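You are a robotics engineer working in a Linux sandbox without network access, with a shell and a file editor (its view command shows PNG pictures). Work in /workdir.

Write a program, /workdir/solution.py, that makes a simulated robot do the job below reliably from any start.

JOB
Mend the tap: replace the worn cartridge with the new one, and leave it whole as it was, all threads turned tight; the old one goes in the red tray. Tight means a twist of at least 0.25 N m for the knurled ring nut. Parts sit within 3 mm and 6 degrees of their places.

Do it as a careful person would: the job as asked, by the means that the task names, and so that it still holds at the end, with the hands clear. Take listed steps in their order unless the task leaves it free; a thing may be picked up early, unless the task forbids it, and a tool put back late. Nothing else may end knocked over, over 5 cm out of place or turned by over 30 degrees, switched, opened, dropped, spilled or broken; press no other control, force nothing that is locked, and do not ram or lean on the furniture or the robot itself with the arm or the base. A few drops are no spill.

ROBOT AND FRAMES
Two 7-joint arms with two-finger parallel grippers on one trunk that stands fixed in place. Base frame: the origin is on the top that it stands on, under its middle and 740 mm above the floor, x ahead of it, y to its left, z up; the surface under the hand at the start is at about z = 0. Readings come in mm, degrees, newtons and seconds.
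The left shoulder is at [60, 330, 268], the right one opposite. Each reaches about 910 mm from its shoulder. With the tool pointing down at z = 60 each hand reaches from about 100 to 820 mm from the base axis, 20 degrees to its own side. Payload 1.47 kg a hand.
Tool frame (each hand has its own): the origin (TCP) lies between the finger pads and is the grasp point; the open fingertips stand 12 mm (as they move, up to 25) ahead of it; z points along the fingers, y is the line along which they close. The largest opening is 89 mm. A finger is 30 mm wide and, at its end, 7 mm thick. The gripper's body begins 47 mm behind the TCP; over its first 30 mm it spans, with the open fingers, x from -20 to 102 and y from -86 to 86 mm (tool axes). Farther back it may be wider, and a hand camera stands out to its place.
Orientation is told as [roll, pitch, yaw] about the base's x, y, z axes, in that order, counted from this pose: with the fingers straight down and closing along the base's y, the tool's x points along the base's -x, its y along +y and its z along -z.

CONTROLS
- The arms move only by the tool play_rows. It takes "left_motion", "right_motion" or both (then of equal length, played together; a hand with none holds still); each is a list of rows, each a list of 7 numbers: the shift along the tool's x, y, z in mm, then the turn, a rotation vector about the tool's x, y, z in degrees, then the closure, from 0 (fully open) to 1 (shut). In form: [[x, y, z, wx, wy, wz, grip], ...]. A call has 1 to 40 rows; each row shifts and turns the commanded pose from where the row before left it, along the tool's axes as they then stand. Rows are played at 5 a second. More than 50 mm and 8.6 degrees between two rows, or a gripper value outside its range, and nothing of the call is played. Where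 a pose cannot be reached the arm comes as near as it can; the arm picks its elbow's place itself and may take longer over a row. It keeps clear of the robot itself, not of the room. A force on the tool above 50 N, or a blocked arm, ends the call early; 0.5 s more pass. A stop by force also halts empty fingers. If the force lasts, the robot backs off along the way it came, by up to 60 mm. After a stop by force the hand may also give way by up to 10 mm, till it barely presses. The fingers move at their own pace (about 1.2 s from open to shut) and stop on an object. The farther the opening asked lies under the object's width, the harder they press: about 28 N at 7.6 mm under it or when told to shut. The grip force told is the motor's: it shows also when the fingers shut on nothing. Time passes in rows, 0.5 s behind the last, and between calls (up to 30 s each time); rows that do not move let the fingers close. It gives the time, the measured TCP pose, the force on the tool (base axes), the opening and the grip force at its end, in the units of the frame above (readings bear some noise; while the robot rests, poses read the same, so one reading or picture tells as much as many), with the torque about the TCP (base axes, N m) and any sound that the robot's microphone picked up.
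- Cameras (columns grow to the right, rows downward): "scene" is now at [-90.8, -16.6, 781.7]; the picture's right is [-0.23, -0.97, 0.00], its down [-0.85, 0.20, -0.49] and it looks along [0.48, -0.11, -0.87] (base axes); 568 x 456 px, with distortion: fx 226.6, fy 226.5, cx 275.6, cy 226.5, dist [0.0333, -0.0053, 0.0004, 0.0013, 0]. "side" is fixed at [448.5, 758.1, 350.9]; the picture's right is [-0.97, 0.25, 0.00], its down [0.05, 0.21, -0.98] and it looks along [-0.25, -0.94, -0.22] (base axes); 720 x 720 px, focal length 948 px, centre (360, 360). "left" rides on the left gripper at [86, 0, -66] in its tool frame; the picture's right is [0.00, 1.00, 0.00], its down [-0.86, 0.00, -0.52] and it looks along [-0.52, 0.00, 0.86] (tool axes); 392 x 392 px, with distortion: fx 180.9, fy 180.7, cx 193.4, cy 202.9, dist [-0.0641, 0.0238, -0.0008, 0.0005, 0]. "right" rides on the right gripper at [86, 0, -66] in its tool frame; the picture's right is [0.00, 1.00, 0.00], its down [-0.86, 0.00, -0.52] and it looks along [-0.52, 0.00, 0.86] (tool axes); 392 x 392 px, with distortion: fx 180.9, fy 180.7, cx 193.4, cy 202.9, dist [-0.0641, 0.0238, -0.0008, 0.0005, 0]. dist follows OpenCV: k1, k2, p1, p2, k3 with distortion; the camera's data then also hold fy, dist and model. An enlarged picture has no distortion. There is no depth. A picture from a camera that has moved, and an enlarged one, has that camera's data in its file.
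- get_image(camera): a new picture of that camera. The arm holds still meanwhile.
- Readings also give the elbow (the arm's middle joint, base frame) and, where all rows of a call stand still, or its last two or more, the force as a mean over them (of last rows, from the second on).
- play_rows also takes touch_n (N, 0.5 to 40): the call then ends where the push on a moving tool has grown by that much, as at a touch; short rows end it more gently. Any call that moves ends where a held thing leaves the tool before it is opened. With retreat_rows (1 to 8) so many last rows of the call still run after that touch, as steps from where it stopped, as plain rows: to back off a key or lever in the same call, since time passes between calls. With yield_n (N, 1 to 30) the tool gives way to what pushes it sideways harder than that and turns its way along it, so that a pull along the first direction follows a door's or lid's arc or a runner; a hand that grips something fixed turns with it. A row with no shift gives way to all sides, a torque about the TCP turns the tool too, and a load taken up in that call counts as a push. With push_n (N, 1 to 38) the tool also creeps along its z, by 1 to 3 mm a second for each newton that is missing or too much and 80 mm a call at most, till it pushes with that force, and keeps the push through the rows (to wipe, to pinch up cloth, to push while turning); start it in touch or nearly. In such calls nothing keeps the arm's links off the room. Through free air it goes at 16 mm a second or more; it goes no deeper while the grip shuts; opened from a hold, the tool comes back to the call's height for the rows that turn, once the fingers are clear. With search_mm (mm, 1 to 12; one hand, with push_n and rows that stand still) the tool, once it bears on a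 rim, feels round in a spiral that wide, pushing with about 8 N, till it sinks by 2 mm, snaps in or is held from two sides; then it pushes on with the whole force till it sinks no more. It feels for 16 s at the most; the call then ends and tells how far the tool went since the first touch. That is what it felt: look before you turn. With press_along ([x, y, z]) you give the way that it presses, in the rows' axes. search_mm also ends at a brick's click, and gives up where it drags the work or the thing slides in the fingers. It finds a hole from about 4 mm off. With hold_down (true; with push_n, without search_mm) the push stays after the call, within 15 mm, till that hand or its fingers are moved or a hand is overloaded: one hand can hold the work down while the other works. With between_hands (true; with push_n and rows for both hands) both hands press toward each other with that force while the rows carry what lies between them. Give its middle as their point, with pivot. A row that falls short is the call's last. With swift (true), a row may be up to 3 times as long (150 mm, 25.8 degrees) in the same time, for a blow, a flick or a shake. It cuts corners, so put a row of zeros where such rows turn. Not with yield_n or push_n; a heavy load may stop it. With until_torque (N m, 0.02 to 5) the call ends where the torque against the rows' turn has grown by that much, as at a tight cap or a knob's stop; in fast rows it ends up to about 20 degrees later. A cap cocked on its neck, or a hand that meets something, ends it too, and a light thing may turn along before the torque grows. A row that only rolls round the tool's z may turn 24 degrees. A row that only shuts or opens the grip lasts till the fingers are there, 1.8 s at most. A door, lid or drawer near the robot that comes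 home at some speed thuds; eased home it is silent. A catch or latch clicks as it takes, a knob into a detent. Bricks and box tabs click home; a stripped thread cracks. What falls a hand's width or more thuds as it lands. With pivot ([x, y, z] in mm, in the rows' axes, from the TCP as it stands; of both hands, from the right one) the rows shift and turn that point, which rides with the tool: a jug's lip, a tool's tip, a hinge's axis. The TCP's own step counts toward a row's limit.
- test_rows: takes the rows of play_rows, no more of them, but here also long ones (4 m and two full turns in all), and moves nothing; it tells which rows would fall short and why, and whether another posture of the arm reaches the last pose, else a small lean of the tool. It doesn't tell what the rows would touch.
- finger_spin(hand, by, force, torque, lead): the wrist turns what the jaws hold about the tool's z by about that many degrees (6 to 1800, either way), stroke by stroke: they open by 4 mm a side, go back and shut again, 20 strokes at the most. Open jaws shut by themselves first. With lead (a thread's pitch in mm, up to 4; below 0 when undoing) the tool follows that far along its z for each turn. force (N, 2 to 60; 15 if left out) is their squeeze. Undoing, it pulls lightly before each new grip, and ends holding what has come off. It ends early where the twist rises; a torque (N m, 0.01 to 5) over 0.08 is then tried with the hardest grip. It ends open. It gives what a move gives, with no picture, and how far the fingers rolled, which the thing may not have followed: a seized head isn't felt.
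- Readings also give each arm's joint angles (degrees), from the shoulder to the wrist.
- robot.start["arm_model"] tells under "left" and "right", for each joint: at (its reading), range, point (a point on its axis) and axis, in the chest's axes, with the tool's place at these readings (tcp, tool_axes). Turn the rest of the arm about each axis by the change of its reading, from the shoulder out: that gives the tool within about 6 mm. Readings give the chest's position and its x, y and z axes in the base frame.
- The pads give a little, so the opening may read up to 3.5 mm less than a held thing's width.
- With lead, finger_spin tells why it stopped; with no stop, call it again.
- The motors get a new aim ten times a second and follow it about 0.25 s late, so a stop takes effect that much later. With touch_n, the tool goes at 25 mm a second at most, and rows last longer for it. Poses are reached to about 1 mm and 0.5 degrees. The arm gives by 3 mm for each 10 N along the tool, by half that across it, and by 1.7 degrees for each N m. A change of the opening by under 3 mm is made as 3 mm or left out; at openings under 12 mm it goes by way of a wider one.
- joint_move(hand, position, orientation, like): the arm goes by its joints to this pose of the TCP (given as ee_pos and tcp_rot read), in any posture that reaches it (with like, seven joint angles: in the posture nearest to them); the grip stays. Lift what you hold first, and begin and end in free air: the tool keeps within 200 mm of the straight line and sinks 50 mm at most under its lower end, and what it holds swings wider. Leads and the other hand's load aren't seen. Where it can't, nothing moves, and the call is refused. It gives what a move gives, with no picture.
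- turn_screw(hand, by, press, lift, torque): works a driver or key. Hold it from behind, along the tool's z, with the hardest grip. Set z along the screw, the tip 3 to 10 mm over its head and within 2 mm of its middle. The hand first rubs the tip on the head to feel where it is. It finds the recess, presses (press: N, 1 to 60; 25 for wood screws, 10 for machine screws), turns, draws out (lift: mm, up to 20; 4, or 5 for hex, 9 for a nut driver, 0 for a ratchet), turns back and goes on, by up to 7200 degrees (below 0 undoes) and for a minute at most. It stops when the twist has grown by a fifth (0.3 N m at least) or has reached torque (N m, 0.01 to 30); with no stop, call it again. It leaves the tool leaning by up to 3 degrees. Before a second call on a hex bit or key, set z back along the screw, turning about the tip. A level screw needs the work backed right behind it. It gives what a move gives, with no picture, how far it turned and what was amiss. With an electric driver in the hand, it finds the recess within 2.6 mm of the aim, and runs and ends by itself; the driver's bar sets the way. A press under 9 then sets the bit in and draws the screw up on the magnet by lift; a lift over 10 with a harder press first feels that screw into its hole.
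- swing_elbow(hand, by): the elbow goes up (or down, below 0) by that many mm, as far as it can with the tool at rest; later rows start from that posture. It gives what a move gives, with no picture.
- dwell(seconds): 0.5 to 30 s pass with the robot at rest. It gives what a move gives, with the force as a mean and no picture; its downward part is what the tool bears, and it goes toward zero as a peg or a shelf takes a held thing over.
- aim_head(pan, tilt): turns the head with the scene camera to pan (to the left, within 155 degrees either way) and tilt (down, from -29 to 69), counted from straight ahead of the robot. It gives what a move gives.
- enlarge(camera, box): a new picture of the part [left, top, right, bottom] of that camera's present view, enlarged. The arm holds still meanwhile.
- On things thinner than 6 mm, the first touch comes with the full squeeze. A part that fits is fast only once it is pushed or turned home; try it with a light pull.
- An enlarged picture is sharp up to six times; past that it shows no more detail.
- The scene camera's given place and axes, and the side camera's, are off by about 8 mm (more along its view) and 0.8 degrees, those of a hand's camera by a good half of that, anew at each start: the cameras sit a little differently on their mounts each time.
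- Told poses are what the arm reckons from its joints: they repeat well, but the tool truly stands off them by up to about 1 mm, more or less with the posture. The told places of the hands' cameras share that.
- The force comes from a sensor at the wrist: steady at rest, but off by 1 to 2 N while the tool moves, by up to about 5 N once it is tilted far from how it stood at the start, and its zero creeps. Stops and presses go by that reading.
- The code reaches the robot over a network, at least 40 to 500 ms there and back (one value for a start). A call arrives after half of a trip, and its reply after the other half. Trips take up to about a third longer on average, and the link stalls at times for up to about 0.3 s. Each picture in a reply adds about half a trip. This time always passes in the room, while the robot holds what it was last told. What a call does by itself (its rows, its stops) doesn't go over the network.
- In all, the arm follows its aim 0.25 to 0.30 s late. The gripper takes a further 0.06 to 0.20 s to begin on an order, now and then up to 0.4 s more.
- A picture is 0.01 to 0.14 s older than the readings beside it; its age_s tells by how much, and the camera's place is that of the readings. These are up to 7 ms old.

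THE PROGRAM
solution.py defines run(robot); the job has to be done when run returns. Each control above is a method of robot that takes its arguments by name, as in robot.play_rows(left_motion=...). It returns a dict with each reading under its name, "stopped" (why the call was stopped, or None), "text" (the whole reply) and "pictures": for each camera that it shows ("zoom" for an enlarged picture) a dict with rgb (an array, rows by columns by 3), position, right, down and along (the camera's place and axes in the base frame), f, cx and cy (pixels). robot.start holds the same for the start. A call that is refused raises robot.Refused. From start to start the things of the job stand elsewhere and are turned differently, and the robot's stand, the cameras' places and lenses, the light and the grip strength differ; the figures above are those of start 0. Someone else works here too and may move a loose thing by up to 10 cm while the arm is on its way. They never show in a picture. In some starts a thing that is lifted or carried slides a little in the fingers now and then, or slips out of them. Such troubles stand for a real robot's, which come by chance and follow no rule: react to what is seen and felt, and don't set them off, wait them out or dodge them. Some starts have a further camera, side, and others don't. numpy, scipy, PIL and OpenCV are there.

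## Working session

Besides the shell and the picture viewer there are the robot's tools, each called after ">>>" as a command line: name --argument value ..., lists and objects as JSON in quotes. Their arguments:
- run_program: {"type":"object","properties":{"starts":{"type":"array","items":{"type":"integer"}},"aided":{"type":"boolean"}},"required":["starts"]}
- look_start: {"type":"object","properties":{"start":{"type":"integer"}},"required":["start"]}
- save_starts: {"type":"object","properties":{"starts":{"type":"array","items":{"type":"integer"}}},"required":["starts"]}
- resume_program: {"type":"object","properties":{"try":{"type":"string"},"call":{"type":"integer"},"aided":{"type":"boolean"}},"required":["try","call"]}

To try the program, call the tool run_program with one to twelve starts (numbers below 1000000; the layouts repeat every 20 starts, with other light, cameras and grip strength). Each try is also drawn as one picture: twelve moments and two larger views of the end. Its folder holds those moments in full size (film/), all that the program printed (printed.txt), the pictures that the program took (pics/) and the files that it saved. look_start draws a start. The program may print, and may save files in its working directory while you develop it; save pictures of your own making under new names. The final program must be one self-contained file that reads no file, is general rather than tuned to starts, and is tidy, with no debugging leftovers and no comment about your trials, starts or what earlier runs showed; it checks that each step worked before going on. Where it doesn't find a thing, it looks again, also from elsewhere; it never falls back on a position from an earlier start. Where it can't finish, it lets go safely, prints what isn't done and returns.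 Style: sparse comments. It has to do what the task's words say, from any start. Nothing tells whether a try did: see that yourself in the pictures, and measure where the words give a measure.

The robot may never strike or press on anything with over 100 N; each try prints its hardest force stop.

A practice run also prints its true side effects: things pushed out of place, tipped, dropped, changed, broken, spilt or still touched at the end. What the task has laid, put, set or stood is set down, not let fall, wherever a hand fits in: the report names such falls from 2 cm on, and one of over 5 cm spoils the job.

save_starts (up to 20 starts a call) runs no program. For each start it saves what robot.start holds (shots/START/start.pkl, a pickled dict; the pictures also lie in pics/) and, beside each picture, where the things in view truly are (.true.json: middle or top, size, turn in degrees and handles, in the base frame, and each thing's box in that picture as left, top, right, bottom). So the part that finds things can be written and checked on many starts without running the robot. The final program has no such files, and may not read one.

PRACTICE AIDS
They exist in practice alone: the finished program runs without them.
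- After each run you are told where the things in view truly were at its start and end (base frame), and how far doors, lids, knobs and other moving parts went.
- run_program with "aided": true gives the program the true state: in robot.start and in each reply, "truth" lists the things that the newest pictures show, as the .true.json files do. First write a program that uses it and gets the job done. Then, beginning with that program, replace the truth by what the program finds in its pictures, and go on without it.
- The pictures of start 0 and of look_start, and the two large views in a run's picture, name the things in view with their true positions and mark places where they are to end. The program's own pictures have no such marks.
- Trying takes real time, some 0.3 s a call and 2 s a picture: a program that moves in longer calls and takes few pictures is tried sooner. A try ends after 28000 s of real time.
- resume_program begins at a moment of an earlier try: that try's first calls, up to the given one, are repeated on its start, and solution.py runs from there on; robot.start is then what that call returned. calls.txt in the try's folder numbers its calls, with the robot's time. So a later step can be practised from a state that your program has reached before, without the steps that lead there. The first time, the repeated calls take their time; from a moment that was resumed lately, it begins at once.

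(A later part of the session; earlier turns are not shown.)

>>> run_program --starts '[0,1,3,4,5,6,7,8,9,10]' --aided true

```text
start 0: the program ran to its end; ended at 222 s after 101 calls; force stops 0; side effects: none; picture: runs/014_start0/film.png
truly, at the start (base frame, mm): new cartridge middle [206.0, 86.0, 39.0], turned -69.0 degrees; chrome dome middle [320.0, 50.0, 122.0], turned -90.0 degrees; mixer lever middle [286.0, 50.0, 158.0], turned -90.0 degrees; worn cartridge middle [318.0, 50.0, 121.0], turned -90.0 degrees; scrap top [225.0, -128.0, 4.0], turned 38.0 degrees; leaflet middle [570.0, 41.0, 133.0], turned -90.0 degrees; red tray middle [225.0, -128.0, 13.0], turned 38.0 degrees
truly, at the end (base frame, mm): new cartridge middle [206.0, 86.0, 39.0], turned -69.0 degrees; knurled ring nut middle [390.0, 270.0, 9.0], turned -150.0 degrees; chrome dome middle [390.0, -131.0, 17.0], turned -60.0 degrees; mixer lever middle [278.0, 230.0, 14.0], turned -90.0 degrees; worn cartridge middle [318.0, 50.0, 121.0], turned -90.0 degrees; scrap top [225.0, -128.0, 4.0], turned 38.0 degrees; leaflet middle [570.0, 41.0, 133.0], turned -90.0 degrees; red tray middle [225.0, -128.0, 13.0], turned 38.0 degrees

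start 1: the program ran to its end; ended at 273 s after 134 calls; force stops 0; side effects: tp worn is still touched; picture: runs/014_start1/film.png
truly, at the start (base frame, mm): new cartridge middle [393.0, 35.0, 39.0], turned 47.0 degrees; chrome dome middle [220.0, 150.0, 122.0], turned -90.0 degrees; mixer lever middle [186.0, 150.0, 158.0], turned -90.0 degrees; worn cartridge middle [218.0, 150.0, 121.0], turned -90.0 degrees; scrap top [271.0, -191.0, 4.0], turned -107.0 degrees; leaflet middle [462.0, 320.0, 133.0], turned -106.0 degrees; red tray middle [271.0, -191.0, 13.0], turned -107.0 degrees
truly, at the end (base frame, mm): new cartridge middle [393.0, 35.0, 39.0], turned 47.0 degrees; knurled ring nut middle [271.0, 82.0, 20.0], turned -3.0 degrees; chrome dome middle [270.0, 311.0, 17.0], turned 0.0 degrees; mixer lever middle [199.0, -29.0, 14.0], turned -90.0 degrees; worn cartridge middle [228.0, 72.0, 56.0], turned -79.0 degrees; scrap top [271.0, -191.0, 4.0], turned -107.0 degrees; red tray middle [271.0, -191.0, 13.0], turned -107.0 degrees; leaflet middle [462.0, 320.0, 133.0], turned -106.0 degrees

start 3: the program ran to its end; ended at 746 s after 283 calls; force stops 4, the hardest at 124 N; side effects: none; picture: runs/014_start3/film.png
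truly, at the start (base frame, mm): new cartridge middle [249.0, 61.0, 39.0], turned -167.0 degrees; chrome dome middle [170.0, 150.0, 122.0], turned -90.0 degrees; mixer lever middle [136.0, 150.0, 158.0], turned -90.0 degrees; scrap top [257.0, -53.0, 4.0], turned -102.0 degrees; red tray middle [257.0, -53.0, 13.0], turned -102.0 degrees; leaflet middle [445.0, 312.0, 133.0], turned -70.0 degrees
truly, at the end (base frame, mm): new cartridge middle [249.0, 61.0, 39.0], turned -167.0 degrees; knurled ring nut middle [114.0, 224.0, 20.0], turned -112.0 degrees; chrome dome middle [170.0, 150.0, 122.0], turned -32.0 degrees; mixer lever middle [137.0, 147.0, 159.0], turned -85.0 degrees; scrap top [257.0, -53.0, 4.0], turned -102.0 degrees; red tray middle [257.0, -53.0, 13.0], turned -102.0 degrees; leaflet middle [445.0, 312.0, 133.0], turned -70.0 degrees

start 4: the program ran to its end; ended at 277 s after 136 calls; force stops 1, the hardest at 50 N; side effects: none; picture: runs/014_start4/film.png
truly, at the start (base frame, mm): new cartridge middle [249.0, 113.0, 39.0], turned 60.0 degrees; chrome dome middle [320.0, 50.0, 122.0], turned -90.0 degrees; mixer lever middle [286.0, 50.0, 158.0], turned -90.0 degrees; worn cartridge middle [318.0, 50.0, 121.0], turned -90.0 degrees; scrap top [386.0, -154.0, 4.0], turned -135.0 degrees; red tray middle [386.0, -154.0, 13.0], turned -135.0 degrees; leaflet middle [631.0, 95.0, 133.0], turned -100.0 degrees
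truly, at the end (base frame, mm): new cartridge middle [249.0, 113.0, 39.0], turned 60.0 degrees; knurled ring nut middle [299.0, 3.0, 41.0], turned -44.0 degrees; chrome dome middle [452.0, 130.0, 17.0], turned -90.0 degrees; mixer lever middle [278.0, 230.0, 14.0], turned -90.0 degrees; worn cartridge middle [319.0, 51.0, 121.0], turned -90.0 degrees; scrap top [386.0, -154.0, 4.0], turned -135.0 degrees; leaflet middle [631.0, 95.0, 133.0], turned -100.0 degrees; red tray middle [386.0, -154.0, 13.0], turned -135.0 degrees

start 5: the program ran to its end; ended at 266 s after 127 calls; force stops 0; side effects: none; picture: runs/014_start5/film.png
truly, at the start (base frame, mm): new cartridge middle [218.0, 40.0, 39.0], turned -81.0 degrees; chrome dome middle [170.0, 150.0, 122.0], turned -90.0 degrees; mixer lever middle [136.0, 150.0, 158.0], turned -90.0 degrees; scrap top [188.0, -78.0, 4.0], turned -126.0 degrees; leaflet middle [435.0, 241.0, 133.0], turned -76.0 degrees; red tray middle [188.0, -78.0, 13.0], turned -126.0 degrees; contact glue tube middle [490.0, 660.0, 75.0], turned -99.0 degrees
truly, at the end (base frame, mm): new cartridge middle [218.0, 40.0, 39.0], turned -81.0 degrees; knurled ring nut middle [169.0, 149.0, 131.0], turned -72.0 degrees; chrome dome middle [312.0, 30.0, 17.0], turned 45.0 degrees; mixer lever middle [335.0, -77.0, 14.0], turned -29.0 degrees; worn cartridge middle [168.0, 149.0, 122.0], turned -89.0 degrees; scrap top [188.0, -78.0, 4.0], turned -126.0 degrees; leaflet middle [435.0, 241.0, 133.0], turned -76.0 degrees; red tray middle [188.0, -78.0, 13.0], turned -126.0 degrees

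start 6: the program ran to its end; ended at 225 s after 101 calls; force stops 0; side effects: none; picture: runs/014_start6/film.png
truly, at the start (base frame, mm): new cartridge middle [293.0, -21.0, 39.0], turned -7.0 degrees; chrome dome middle [220.0, 150.0, 122.0], turned -90.0 degrees; mixer lever middle [186.0, 150.0, 158.0], turned -90.0 degrees; scrap top [277.0, -179.0, 4.0], turned -69.0 degrees; leaflet middle [492.0, 273.0, 133.0], turned -74.0 degrees; contact glue tube middle [540.0, 660.0, 75.0], turned -99.0 degrees; red tray middle [277.0, -179.0, 13.0], turned -69.0 degrees
truly, at the end (base frame, mm): new cartridge middle [293.0, -21.0, 39.0], turned -7.0 degrees; knurled ring nut middle [211.0, 89.0, 27.0], turned -2.0 degrees; chrome dome middle [270.0, 310.0, 17.0], turned 0.0 degrees; mixer lever middle [350.0, 98.0, 14.0], turned 0.0 degrees; worn cartridge middle [219.0, 150.0, 121.0], turned -90.0 degrees; scrap top [277.0, -179.0, 4.0], turned -69.0 degrees; leaflet middle [492.0, 273.0, 133.0], turned -74.0 degrees; red tray middle [277.0, -179.0, 13.0], turned -69.0 degrees

start 7: the program ran to its end; ended at 261 s after 130 calls; force stops 1, the hardest at 90 N; side effects: none; picture: runs/014_start7/film.png
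truly, at the start (base frame, mm): new cartridge middle [267.0, 181.0, 39.0], turned -100.0 degrees; chrome dome middle [170.0, 150.0, 122.0], turned -90.0 degrees; mixer lever middle [136.0, 150.0, 158.0], turned -90.0 degrees; scrap top [52.0, -175.0, 4.0], turned -61.0 degrees; leaflet middle [504.0, 131.0, 133.0], turned -88.0 degrees
truly, at the end (base frame, mm): new cartridge middle [267.0, 181.0, 39.0], turned -100.0 degrees; knurled ring nut middle [170.0, 150.0, 121.0], turned -160.0 degrees; chrome dome middle [211.0, -9.0, 17.0], turned 0.0 degrees; mixer lever middle [311.0, 55.0, 14.0], turned 0.0 degrees; worn cartridge middle [168.0, 149.0, 125.0], turned -89.0 degrees; scrap top [52.0, -175.0, 4.0], turned -61.0 degrees; red tray middle [52.0, -175.0, 13.0], turned -61.0 degrees; leaflet middle [504.0, 131.0, 133.0], turned -88.0 degrees

start 8: the program ran to its end; ended at 279 s after 134 calls; force stops 3, the hardest at 131 N; side effects: none; picture: runs/014_start8/film.png
truly, at the start (base frame, mm): new cartridge middle [165.0, 116.0, 39.0], turned -72.0 degrees; chrome dome middle [270.0, 250.0, 122.0], turned -90.0 degrees; mixer lever middle [236.0, 250.0, 158.0], turned -90.0 degrees; worn cartridge middle [268.0, 250.0, 121.0], turned -90.0 degrees; scrap top [357.0, 55.0, 4.0], turned -83.0 degrees; leaflet middle [511.0, 395.0, 133.0], turned -87.0 degrees; red tray middle [357.0, 55.0, 13.0], turned -83.0 degrees
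truly, at the end (base frame, mm): new cartridge middle [165.0, 116.0, 39.0], turned -72.0 degrees; knurled ring nut middle [403.0, 203.0, 9.0], turned 163.0 degrees; chrome dome middle [256.0, -5.0, 17.0], turned -146.0 degrees; mixer lever middle [240.0, 432.0, 14.0], turned -62.0 degrees; worn cartridge middle [268.0, 251.0, 122.0], turned -90.0 degrees; scrap top [357.0, 55.0, 4.0], turned -83.0 degrees; red tray middle [357.0, 55.0, 13.0], turned -83.0 degrees; leaflet middle [514.0, 396.0, 133.0], turned -86.0 degrees

start 9: the program ran to its end; ended at 265 s after 140 calls; force stops 0; side effects: tp worn was dropped, not set down; picture: runs/014_start9/film.png
truly, at the start (base frame, mm): new cartridge middle [257.0, 39.0, 39.0], turned -165.0 degrees; chrome dome middle [320.0, 150.0, 122.0], turned -90.0 degrees; mixer lever middle [286.0, 150.0, 158.0], turned -90.0 degrees; worn cartridge middle [318.0, 150.0, 121.0], turned -90.0 degrees; scrap top [264.0, -150.0, 4.0], turned -85.0 degrees; leaflet middle [561.0, 299.0, 133.0], turned -107.0 degrees; contact glue tube middle [640.0, 660.0, 75.0], turned -99.0 degrees; red tray middle [264.0, -150.0, 13.0], turned -85.0 degrees
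truly, at the end (base frame, mm): new cartridge middle [257.0, 39.0, 39.0], turned -165.0 degrees; knurled ring nut middle [369.0, 330.0, 9.0], turned 30.0 degrees; chrome dome middle [269.0, 311.0, 17.0], turned 0.0 degrees; mixer lever middle [378.0, -10.0, 14.0], turned -90.0 degrees; worn cartridge middle [203.0, -46.0, 14.0], turned 10.0 degrees; scrap top [264.0, -154.0, 4.0], turned -87.0 degrees; leaflet middle [561.0, 299.0, 133.0], turned -107.0 degrees; red tray middle [264.0, -154.0, 13.0], turned -87.0 degrees

start 10: the program ran to its end; ended at 347 s after 183 calls; force stops 0; side effects: none; picture: runs/014_start10/film.png
truly, at the start (base frame, mm): new cartridge middle [319.0, 210.0, 39.0], turned 103.0 degrees; chrome dome middle [220.0, 200.0, 122.0], turned -90.0 degrees; mixer lever middle [186.0, 200.0, 158.0], turned -90.0 degrees; scrap top [165.0, -12.0, 4.0], turned -103.0 degrees; leaflet middle [512.0, 223.0, 133.0], turned -85.0 degrees; contact glue tube middle [540.0, 710.0, 75.0], turned -99.0 degrees; red tray middle [165.0, -12.0, 13.0], turned -103.0 degrees
truly, at the end (base frame, mm): new cartridge middle [319.0, 210.0, 39.0], turned 103.0 degrees; knurled ring nut middle [220.0, 200.0, 121.0], turned -137.0 degrees; chrome dome middle [270.0, 362.0, 17.0], turned 0.0 degrees; mixer lever middle [86.0, 53.0, 14.0], turned -157.0 degrees; worn cartridge middle [218.0, 200.0, 121.0], turned -86.0 degrees; scrap top [165.0, -12.0, 4.0], turned -103.0 degrees; leaflet middle [520.0, 227.0, 133.0], turned -87.0 degrees; red tray middle [165.0, -12.0, 13.0], turned -103.0 degrees
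```

```bash
cd /workdir; for s in 0 1 3 4 5; do echo "=== $s"; grep -E '^(!!|pull|undo|knurled ring nut: in|worn cartridge: in|  down|.*Error)' runs/014_start$s/log.txt | sed -e 's/rpy=\[[^]]*\] //; s/T=\[[^]]*\] //; s/fingers rolled/rolled/; s/the commanded pose is now the measured one//' | cut -c1-215 | head -17; done
```

```text
=== 0
pull mixer lever k=2 peak=10.8 moved=6.4: t=43.0 pos=[320.4  49.8 173.3] cz=172.4 F=[-2.   4.  -2.1] w=41.6 gf=27.5  ['heard: pop']
  down at 24.2 expected 23
pull chrome dome k=3 peak=14.0 moved=7.4: t=72.7 pos=[320.   49.  138.5] cz=138.2 F=[ 0.   0.  -0.5] w=50.4 gf=27.6  ['heard: pop']
  down at 26.0 expected 26
undo: t=167.4 pos=[319.9  50.1 136. ] cz=132.0 F=[-0.4 -0.4 -0.2] w=65.2 gf=0.1  ['rolled: -920.0', 'strokes: 6']
undo: t=202.7 pos=[319.3  50.8 142.3] cz=136.0 F=[-0.6 -0.5 -1. ] w=43.6 gf=27.8  ['rolled: -400.0', 'strokes: 3', 'stopped: it has come off its thread and is still held']
knurled ring nut: in hand [-0.01 -0.18 25.4 ] yaw -90 tilt 1
knurled ring nut: in hand [-0.34 -1.01 24.5 ] yaw -90 tilt 1 43.6
  down at 24.8 expected 24
!!travel: t=221.9 pos=[360.8 174.6 199.5] cz=200.0 F=[-0.1 -0.2  0.1] w=40.4 gf=0.0  ["left hand out of reach, approached as far as the arm can: row 4 (row 4: the arm would meet the robot's body; short by 33.0 mm an
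!!short: t=221.9 pos=[360.8 174.6 199.5] cz=200.0 F=[-0.1 -0.2  0.1] w=40.4 gf=0.0  ["left hand out of reach, approached as far as the arm can: row 4 (row 4: the arm would meet the robot's body; short by 33.0 mm and
!!EXC ^^^
=== 1
pull mixer lever k=4 peak=1.4 moved=8.6: t=60.6 pos=[220.6 150.  176. ] cz=176.0 F=[ 0.1  0.1 -1. ] w=41.7 gf=27.9  
  down at 24.6 expected 23
pull chrome dome k=4 peak=15.9 moved=9.1: t=98.4 pos=[220.9 148.7 140.1] cz=140.0 F=[ 0.2  0.2 -0.2] w=50.3 gf=27.5  ['heard: pop']
  down at 25.9 expected 26
undo: t=199.2 pos=[219.9 149.5 135.5] cz=132.0 F=[0.2 0.  0. ] w=65.1 gf=0.0  ['rolled: -970.0', 'strokes: 6']
undo: t=218.7 pos=[219.4 149.3 140.7] cz=135.5 F=[ 0.2  0.1 -1.1] w=43.7 gf=27.4  ['rolled: -180.0', 'strokes: 2', 'stopped: it has come off its thread and is still held']
knurled ring nut: in hand [-0.08 -0.44 23.4 ] yaw 90 tilt 1
!!travel: t=226.7 pos=[255.6  85.8 207.5] cz=207.0 F=[ 0.3  0.3 -1. ] w=43.7 gf=27.9  ["left hand out of reach, approached as far as the arm can: row 3 (row 3: the arm would meet the robot's body; short by 24.0 mm a
!!short: t=228.6 pos=[257.2  86.6  60.4] cz=38.0 F=[ 0.3  0.3 -1.1] w=43.7 gf=27.6  ["left hand out of reach, approached as far as the arm can: row 5 (row 5: the arm would meet the robot's body; short by 23.0 mm and
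knurled ring nut: in hand [-0.89 -0.05 29.4 ] yaw 90 tilt 0 43.7
  down at 58.7 expected 24
!!travel: t=238.0 pos=[208.1 170.9 177.1] cz=200.0 F=[  7.8 -20.2  -0.7] w=43.7 gf=9.8  ["left hand out of reach, approached as far as the arm can: row 4 (row 4: the arm would meet the robot's body; short by 26.0 mm
!!short: t=238.0 pos=[208.1 170.9 177.1] cz=200.0 F=[  7.8 -20.2  -0.7] w=43.7 gf=9.8  ["left hand out of reach, approached as far as the arm can: row 4 (row 4: the arm would meet the robot's body; short by 26.0 mm 
pull old k=9 peak=15.9 moved=11.3: t=258.1 pos=[207.  155.6 189.2] cz=194.1 F=[  0.7  -5.5 -13.3] w=11.3 gf=27.7  
!!LOST worn cartridge: t=259.5 pos=[216.3 152.8 193.2] cz=200.0 F=[-10.7  -2.7 -15.1] w=10.9 gf=27.8  
!!travel: t=262.1 pos=[231.   86.1 215.8] cz=215.0 F=[ 0.2  0.4 -0.6] w=10.9 gf=28.6  ["left hand out of reach, approached as far as the arm can: row 3 (row 3: the arm would meet the robot's body; short by 34.0 mm a
!!short: t=263.6 pos=[232.6  86.  120.1] cz=120.0 F=[ 0.4  0.8 -0.5] w=10.9 gf=28.0  
=== 3
pull mixer lever k=1 peak=3.2 moved=4.0: t=65.8 pos=[171.  149.1 171.5] cz=170.6 F=[-0.1  2.1 -0.6] w=41.8 gf=27.7  ['heard: pop']
  down at 24.2 expected 23
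pull chrome dome k=2 peak=7.6 moved=5.0: t=107.0 pos=[170.2 149.  136.1] cz=136.4 F=[ 0.  -0.1 -0.4] w=50.8 gf=27.4  ['heard: pop']
  down at 26.2 expected 26
undo: t=212.0 pos=[170.4 149.7 136.1] cz=132.0 F=[ 0.1 -0.7  0.2] w=65.2 gf=0.1  ['rolled: -970.0', 'strokes: 6']
undo: t=285.0 pos=[170.  150.2 140.8] cz=136.1 F=[-0.5 -0.6 -0.1] w=65.5 gf=0.1  ['rolled: -720.0', 'strokes: 5']
undo: t=360.2 pos=[172.4 149.2 144.3] cz=140.8 F=[-0.3 -0.5 -0.3] w=66.2 gf=0.1  ['rolled: -720.0', 'strokes: 5']
undo: t=432.0 pos=[174.  148.  153.4] cz=144.3 F=[-0.6 -0.2 -1.1] w=44.6 gf=27.3  ['rolled: -720.0', 'strokes: 5', 'stopped: it has come off its thread and is still held']
knurled ring nut: in hand [ 5.87 -0.62 35.37] yaw 9 tilt 2
!!travel: t=439.7 pos=[222.8 119.2 165.3] cz=165.3 F=[-0.7 -0.9  0. ] w=33.8 gf=0.1  ["left hand out of reach, approached as far as the arm can: row 4 (row 4: the arm would meet the robot's body; short by 20.0 mm an
!!short: t=440.9 pos=[224.  118.1 164.4] cz=38.0 F=[-0.2 -0.3  0.2] w=0.0 gf=22.7  ["left hand out of reach, approached as far as the arm can: row 1 (row 1: the arm would meet the robot's body; short by 30.0 mm and 
knurled ring nut: in hand [52.12 30.36 51.91] yaw 125 tilt 21 0.0
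  down at 140.6 expected 24
!!travel: t=454.8 pos=[150.5 162.3 167.3] cz=200.0 F=[-0.5 -0.6 -0.4] w=40.0 gf=0.1  ["left hand out of reach, approached as far as the arm can: row 3 (row 3: the arm would meet the robot's body; short by 19.0 mm an
!!short: t=454.8 pos=[150.5 162.3 167.3] cz=200.0 F=[-0.5 -0.6 -0.4] w=40.0 gf=0.1  ["left hand out of reach, approached as far as the arm can: row 3 (row 3: the arm would meet the robot's body; short by 19.0 mm and
pull old k=5 peak=2.8 moved=8.8: t=470.7 pos=[153.1 163.9 174.8] cz=175.8 F=[-0.6 -0.2 -0.1] w=0.0 gf=21.6  
!!LOST worn cartridge: t=473.1 pos=[170.1 149.7 198.8] cz=200.0 F=[-0.1 -0.4 -0.2] w=0.0 gf=21.0  
=== 4
pull mixer lever k=3 peak=12.4 moved=7.1: t=56.3 pos=[320.4  49.3 174.4] cz=174.2 F=[-0.3  2.2 -0.3] w=41.7 gf=26.6  ['heard: pop']
  down at 24.2 expected 23
pull chrome dome k=4 peak=16.2 moved=9.6: t=94.3 pos=[320.3  49.  140.7] cz=140.0 F=[-0.7  1.   0.5] w=50.4 gf=27.0  ['heard: pop']
  down at 23.1 expected 26
undo: t=194.8 pos=[320.   49.6 135.9] cz=132.0 F=[ 0.2  0.4 -0.1] w=65.2 gf=0.0  ['rolled: -920.0', 'strokes: 6']
undo: t=214.5 pos=[319.9  49.5 141.3] cz=135.9 F=[ 0.4  0.1 -1. ] w=43.7 gf=27.5  ['rolled: -220.0', 'strokes: 2', 'stopped: it has come off its thread and is still held']
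knurled ring nut: in hand [ 0.15 -0.3  24.5 ] yaw 90 tilt 1
!!travel: t=223.3 pos=[284.7  17.3 206.9] cz=207.0 F=[ 0.2  0.1 -0.9] w=43.7 gf=27.4  ["left hand out of reach, approached as far as the arm can: row 3 (row 3: the arm would meet the robot's body; short by 18.0 mm a
!!short: t=224.8 pos=[285.   16.9 141.8] cz=141.8 F=[-0.8  0.4  3.4] w=43.7 gf=28.0  ['stops so far: 1, the hardest at 50 N', 'stopped in row 4 (left hand): the force on the tool passed its limit at 50 N (the readin
knurled ring nut: in hand [ 0.28  0.01 24.8 ] yaw 90 tilt 1 43.7
  down at 141.8 expected 24
!!short: t=234.3 pos=[414.9 136.  256.3] cz=200.0 F=[ 0.   0.1 -0.1] w=40.0 gf=0.1  ['stops so far: 1, the hardest at 50 N']
pull old k=4 peak=0.2 moved=9.4: t=248.1 pos=[414.7 135.1 214.2] cz=158.0 F=[ 0.1 -0.3 -0.2] w=0.0 gf=21.4  ['stops so far: 1, the hardest at 50 N']
!!LOST worn cartridge: t=250.5 pos=[414.6 134.8 255.3] cz=200.0 F=[ 0.  -0.2  0. ] w=0.0 gf=21.7  ['stops so far: 1, the hardest at 50 N']
!!travel: t=253.8 pos=[461.6 -11.2 268.5] cz=215.0 F=[0.2 0.  0.1] w=0.0 gf=20.8  ['left hand out of reach, approached as far as the arm can: row 6 (row 6: joint 7 at its end (1 is at the shoulder); short by 31.0 mm
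!!short: t=255.2 pos=[461.8 -10.  174.6] cz=120.0 F=[0.3 0.  0.4] w=0.0 gf=21.1  ['stops so far: 1, the hardest at 50 N']
worn cartridge: in hand [141.3  61.   92.6] yaw 0 tilt 1
=== 5
pull mixer lever k=1 peak=4.5 moved=4.1: t=60.9 pos=[170.3 149.1 170.4] cz=170.6 F=[-0.3  2.5 -0.2] w=41.6 gf=27.3  ['heard: pop']
  down at 24.5 expected 23
pull chrome dome k=0 peak=0.3 moved=1.6: t=87.5 pos=[171.1 149.4 134. ] cz=132.8 F=[ 0.   0.1 -0.4] w=50.4 gf=27.5  ['heard: pop']
  down at 27.3 expected 26
undo: t=186.1 pos=[169.9 149.8 136.5] cz=132.0 F=[ 0.1 -0.1 -0.2] w=65.3 gf=0.1  ['rolled: -970.0', 'strokes: 6']
undo: t=205.5 pos=[169.6 149.8 142.4] cz=136.5 F=[ 0.3  0.1 -1.3] w=43.7 gf=27.4  ['rolled: -180.0', 'strokes: 2', 'stopped: it has come off its thread and is still held']
knurled ring nut: in hand [ 0.06  0.57 24.1 ] yaw 90 tilt 0
!!travel: t=211.4 pos=[198.3 150.8 154.6] cz=207.0 F=[-19.7   4.8   0.9] w=43.7 gf=27.6  ['left hand out of reach, approached as far as the arm can: row 5 (row 5: joint 2, 7 at its end (1 is at the shoulder); short 
!!short: t=212.3 pos=[205.2 151.7 144.4] cz=144.4 F=[2.5 0.9 0.8] w=11.7 gf=2.0  ['left hand out of reach, approached as far as the arm can: row 1 (row 1: joint 2, 7 at its end (1 is at the shoulder); short by 24.0 
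knurled ring nut: in hand [38.25  3.12 23.4 ] yaw 8 tilt 6 11.7
  down at 118.5 expected 24
!!travel: t=240.7 pos=[213.7 151.8 119.1] cz=200.0 F=[ 0.4  0.1 -0.3] w=40.3 gf=0.1  ['left hand out of reach, approached as far as the arm can: row 1 (row 1: joint 2, 7 at its end (1 is at the shoulder); short by 2
!!short: t=240.7 pos=[213.7 151.8 119.1] cz=200.0 F=[ 0.4  0.1 -0.3] w=40.3 gf=0.1  ['left hand out of reach, approached as far as the arm can: row 1 (row 1: joint 2, 7 at its end (1 is at the shoulder); short by 21
pull old k=4 peak=0.1 moved=8.8: t=250.5 pos=[215.  152.9 122.5] cz=158.0 F=[ 0.2  0.1 -0.4] w=0.0 gf=19.8  
!!LOST worn cartridge: t=253.5 pos=[214.8 153.2 163.8] cz=200.0 F=[ 0.3 -0.1 -0.6] w=0.0 gf=19.5  
!!travel: t=255.2 pos=[215.9 147.2 178.6] cz=215.0 F=[ 0.1  0.  -0.2] w=0.0 gf=20.2  ["left hand out of reach, approached as far as the arm can: row 1 (row 1: the arm would meet the robot's body; short by 27.0 mm an
!!short: t=256.5 pos=[216.1 148.6 112.3] cz=120.0 F=[ 0.1  0.  -0.1] w=0.0 gf=19.8  ['left hand out of reach, approached as far as the arm can: row 3 (row 3: joint 2, 7 at its end (1 is at the shoulder); short by 30
```

```bash
cd /workdir; for s in 0 1 3 4 5 6 7 8 9 10; do echo "=== $s $(grep -E "yaw': np" runs/014_start$s/log.txt | head -1) $(grep -A1 '^swing' runs/014_start$s/log.txt | tail -1)"; grep -E '^(pull (mixer|chrome)|!!MOVED|  down)' runs/014_start$s/log.txt | sed -e 's/: t=.*gf=/ gf=/' | cut -c1-100 | tr '\n' '|' | cut -c1-420; echo; done; grep -h -E '^!!(LOST|travel)' runs/014_start9/log.txt | cut -c1-400
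```

```text
=== 0 [-24.6 -28.3  69.4 141.1  32.8  54.4 171.7] {'yaw': np.float64(-29.999999999999986)} [  49.7  -31.9  -19.6  127.6  -10.2   83.  -145.7] [-0.0, 427.9, 543.0]
pull mixer lever k=2 peak=10.8 moved=6.4 gf=27.5  ['heard: pop']|  down at 24.2 expected 23|pull chrome dome k=3 peak=14.0 moved=7.4 gf=27.6  ['heard: pop']|  down at 26.0 expected 26|  down at 24.8 expected 24|

=== 1 [ -3.7 -65.8  51.7 164.1  47.5  75.4 168.7] {'yaw': np.float64(-20.300000000000026)} [  55.1  -33.1  -23.4  127.5  -12.6   83.5 -143.5] [9.1, 440.0, 540.2]
pull mixer lever k=4 peak=1.4 moved=8.6 gf=27.9  |  down at 24.6 expected 23|pull chrome dome k=4 peak=15.9 moved=9.1 gf=27.5  ['heard: pop']|  down at 25.9 expected 26|  down at 58.7 expected 24|  down at 101.2 expected 71|

=== 3 [ -0.6 -84.3  52.3 164.9  50.9  92.1 172.1] {'yaw': np.float64(-19.19999999999999)} [  43.   -30.8  -14.7  127.6   -7.5   82.5 -148.6] [-9.0, 413.0, 546.0]
pull mixer lever k=1 peak=3.2 moved=4.0 gf=27.7  ['heard: pop']|  down at 24.2 expected 23|pull chrome dome k=2 peak=7.6 moved=5.0 gf=27.4  ['heard: pop']|  down at 26.2 expected 26|  down at 140.6 expected 24|  down at 136.6 expected 71|!!MOVED mixer lever [311.  188.5   0. ] [299.83 253.48   0.  ]|

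=== 4 [-24.1 -28.1  69.2 141.5  32.9  53.4 171.8] {'yaw': np.float64(-30.10000000000001)} [  55.   -33.   -23.3  127.4  -12.5   83.5 -143.5] [8.9, 439.2, 539.8]
pull mixer lever k=3 peak=12.4 moved=7.1 gf=26.6  ['heard: pop']|  down at 24.2 expected 23|pull chrome dome k=4 peak=16.2 moved=9.6 gf=27.0  ['heard: pop']|  down at 23.1 expected 26|  down at 141.8 expected 24|  down at 115.5 expected 71|

=== 5 [  1.4 -83.2  52.7 167.   52.3  90.8 171.7] {'yaw': np.float64(-20.0)} [  35.6  -30.3   -9.1  128.    -4.7   81.8 -151.6] [-19.0, 397.1, 546.9]
pull mixer lever k=1 peak=4.5 moved=4.1 gf=27.3  ['heard: pop']|  down at 24.5 expected 23|pull chrome dome k=0 peak=0.3 moved=1.6 gf=27.5  ['heard: pop']|  down at 27.3 expected 26|  down at 118.5 expected 24|  down at 102.8 expected 71|

=== 6 [ -4.9 -65.4  52.1 163.7  47.5  75.9 168.7] {'yaw': np.float64(-19.700000000000003)} [  37.9  -30.3  -11.   127.7   -5.5   82.2 -150.8] [-14.9, 401.3, 547.1]
pull mixer lever k=2 peak=9.4 moved=5.1 gf=27.3  ['heard: pop']|  down at 24.1 expected 23|pull chrome dome k=0 peak=0.0 moved=1.9 gf=27.5  ['heard: pop']|  down at 25.9 expected 26|  down at 158.6 expected 24|

=== 7 [ -1.4 -84.1  53.1 166.5  53.1  92.9 169.5] {'yaw': np.float64(-20.0)} [  53.5  -32.6  -22.3  127.4  -11.9   83.4 -144.1] [5.9, 436.0, 540.9]
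pull mixer lever k=1 peak=2.9 moved=3.8 gf=27.3  ['heard: pop']|  down at 24.0 expected 23|pull chrome dome k=1 peak=2.3 moved=3.8 gf=27.5  ['heard: pop']|  down at 26.5 expected 26|  down at 128.6 expected 24|  down at 177.8 expected 71|

=== 8 [-30.2 -71.   50.5 166.2  47.4  79.4 172.1] {'yaw': np.float64(11.400000000000034)} [  35.7  -30.2   -9.3  127.8   -4.6   81.9 -151.5] [-18.0, 397.0, 547.0]
pull mixer lever k=2 peak=7.8 moved=4.7 gf=27.3  ['heard: pop']|  down at 41.0 expected 23|pull chrome dome k=0 peak=0.1 moved=2.3 gf=27.6  ['heard: pop']|  down at 55.7 expected 26|  down at 123.8 expected 24|  down at 59.4 expected 71|

=== 9 [-24.1 -42.3  57.3 152.4  40.6  60.6 172.1] {'yaw': np.float64(-10.199999999999989)} [  36.7  -30.3  -10.   127.8   -5.    82.  -151.2] [-17.0, 399.1, 547.0]
pull mixer lever k=3 peak=12.6 moved=6.4 gf=26.6  ['heard: pop']|  down at 23.7 expected 23|pull chrome dome k=2 peak=9.5 moved=6.2 gf=27.1  ['heard: pop']|  down at 26.3 expected 26|  down at 25.1 expected 24|  down at 212.7 expected 71|

=== 10 [-14.  -81.5  51.8 168.   49.6  88.  167. ] {'yaw': np.float64(-8.5)} [  41.2  -30.3  -13.3  127.4   -6.8   82.6 -149.4] [-9.9, 407.0, 546.9]
pull mixer lever k=1 peak=1.3 moved=3.3 gf=27.1  ['heard: pop']|  down at 24.2 expected 23|pull chrome dome k=1 peak=3.3 moved=2.7 gf=27.5  ['heard: pop']|  down at 26.0 expected 26|  down at 113.5 expected 24|  down at 225.8 expected 71|

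!!travel: t=246.2 pos=[306.   77.2 214.5] rpy=[0.  0.1 0. ] cz=215.0 F=[ 0.5  0.  -0.9] T=[-0.01  0.07  0.  ] w=21.9 gf=27.9  ["left hand out of reach, approached as far as the arm can: row 3 (row 3: the arm would meet the robot's body; short by 27.0 mm and 0.0 degrees)"]
!!travel: t=262.9 pos=[365.  264.7 301.2] rpy=[ 0.2  0.1 68.7] cz=150.0 F=[ 0.4 -0.1 -0.4] T=[0.02 0.06 0.  ] w=39.7 gf=0.0  ["left hand out of reach, approached as far as the arm can: row 10 (row 10: the arm would meet the robot's body; short by 2.0 mm and 8.0 degrees)"]
!!travel: t=263.7 pos=[364.9 264.6 302.2] rpy=[ 0.2  0.  68.7] cz=150.0 F=[ 0.2 -0.1 -0.4] T=[0.02 0.03 0.  ] w=39.7 gf=0.0  ["left hand out of reach, approached as far as the arm can: row 1 (row 1: the arm would meet the robot's body; short by 2.0 mm and 8.0 degrees)"]
```

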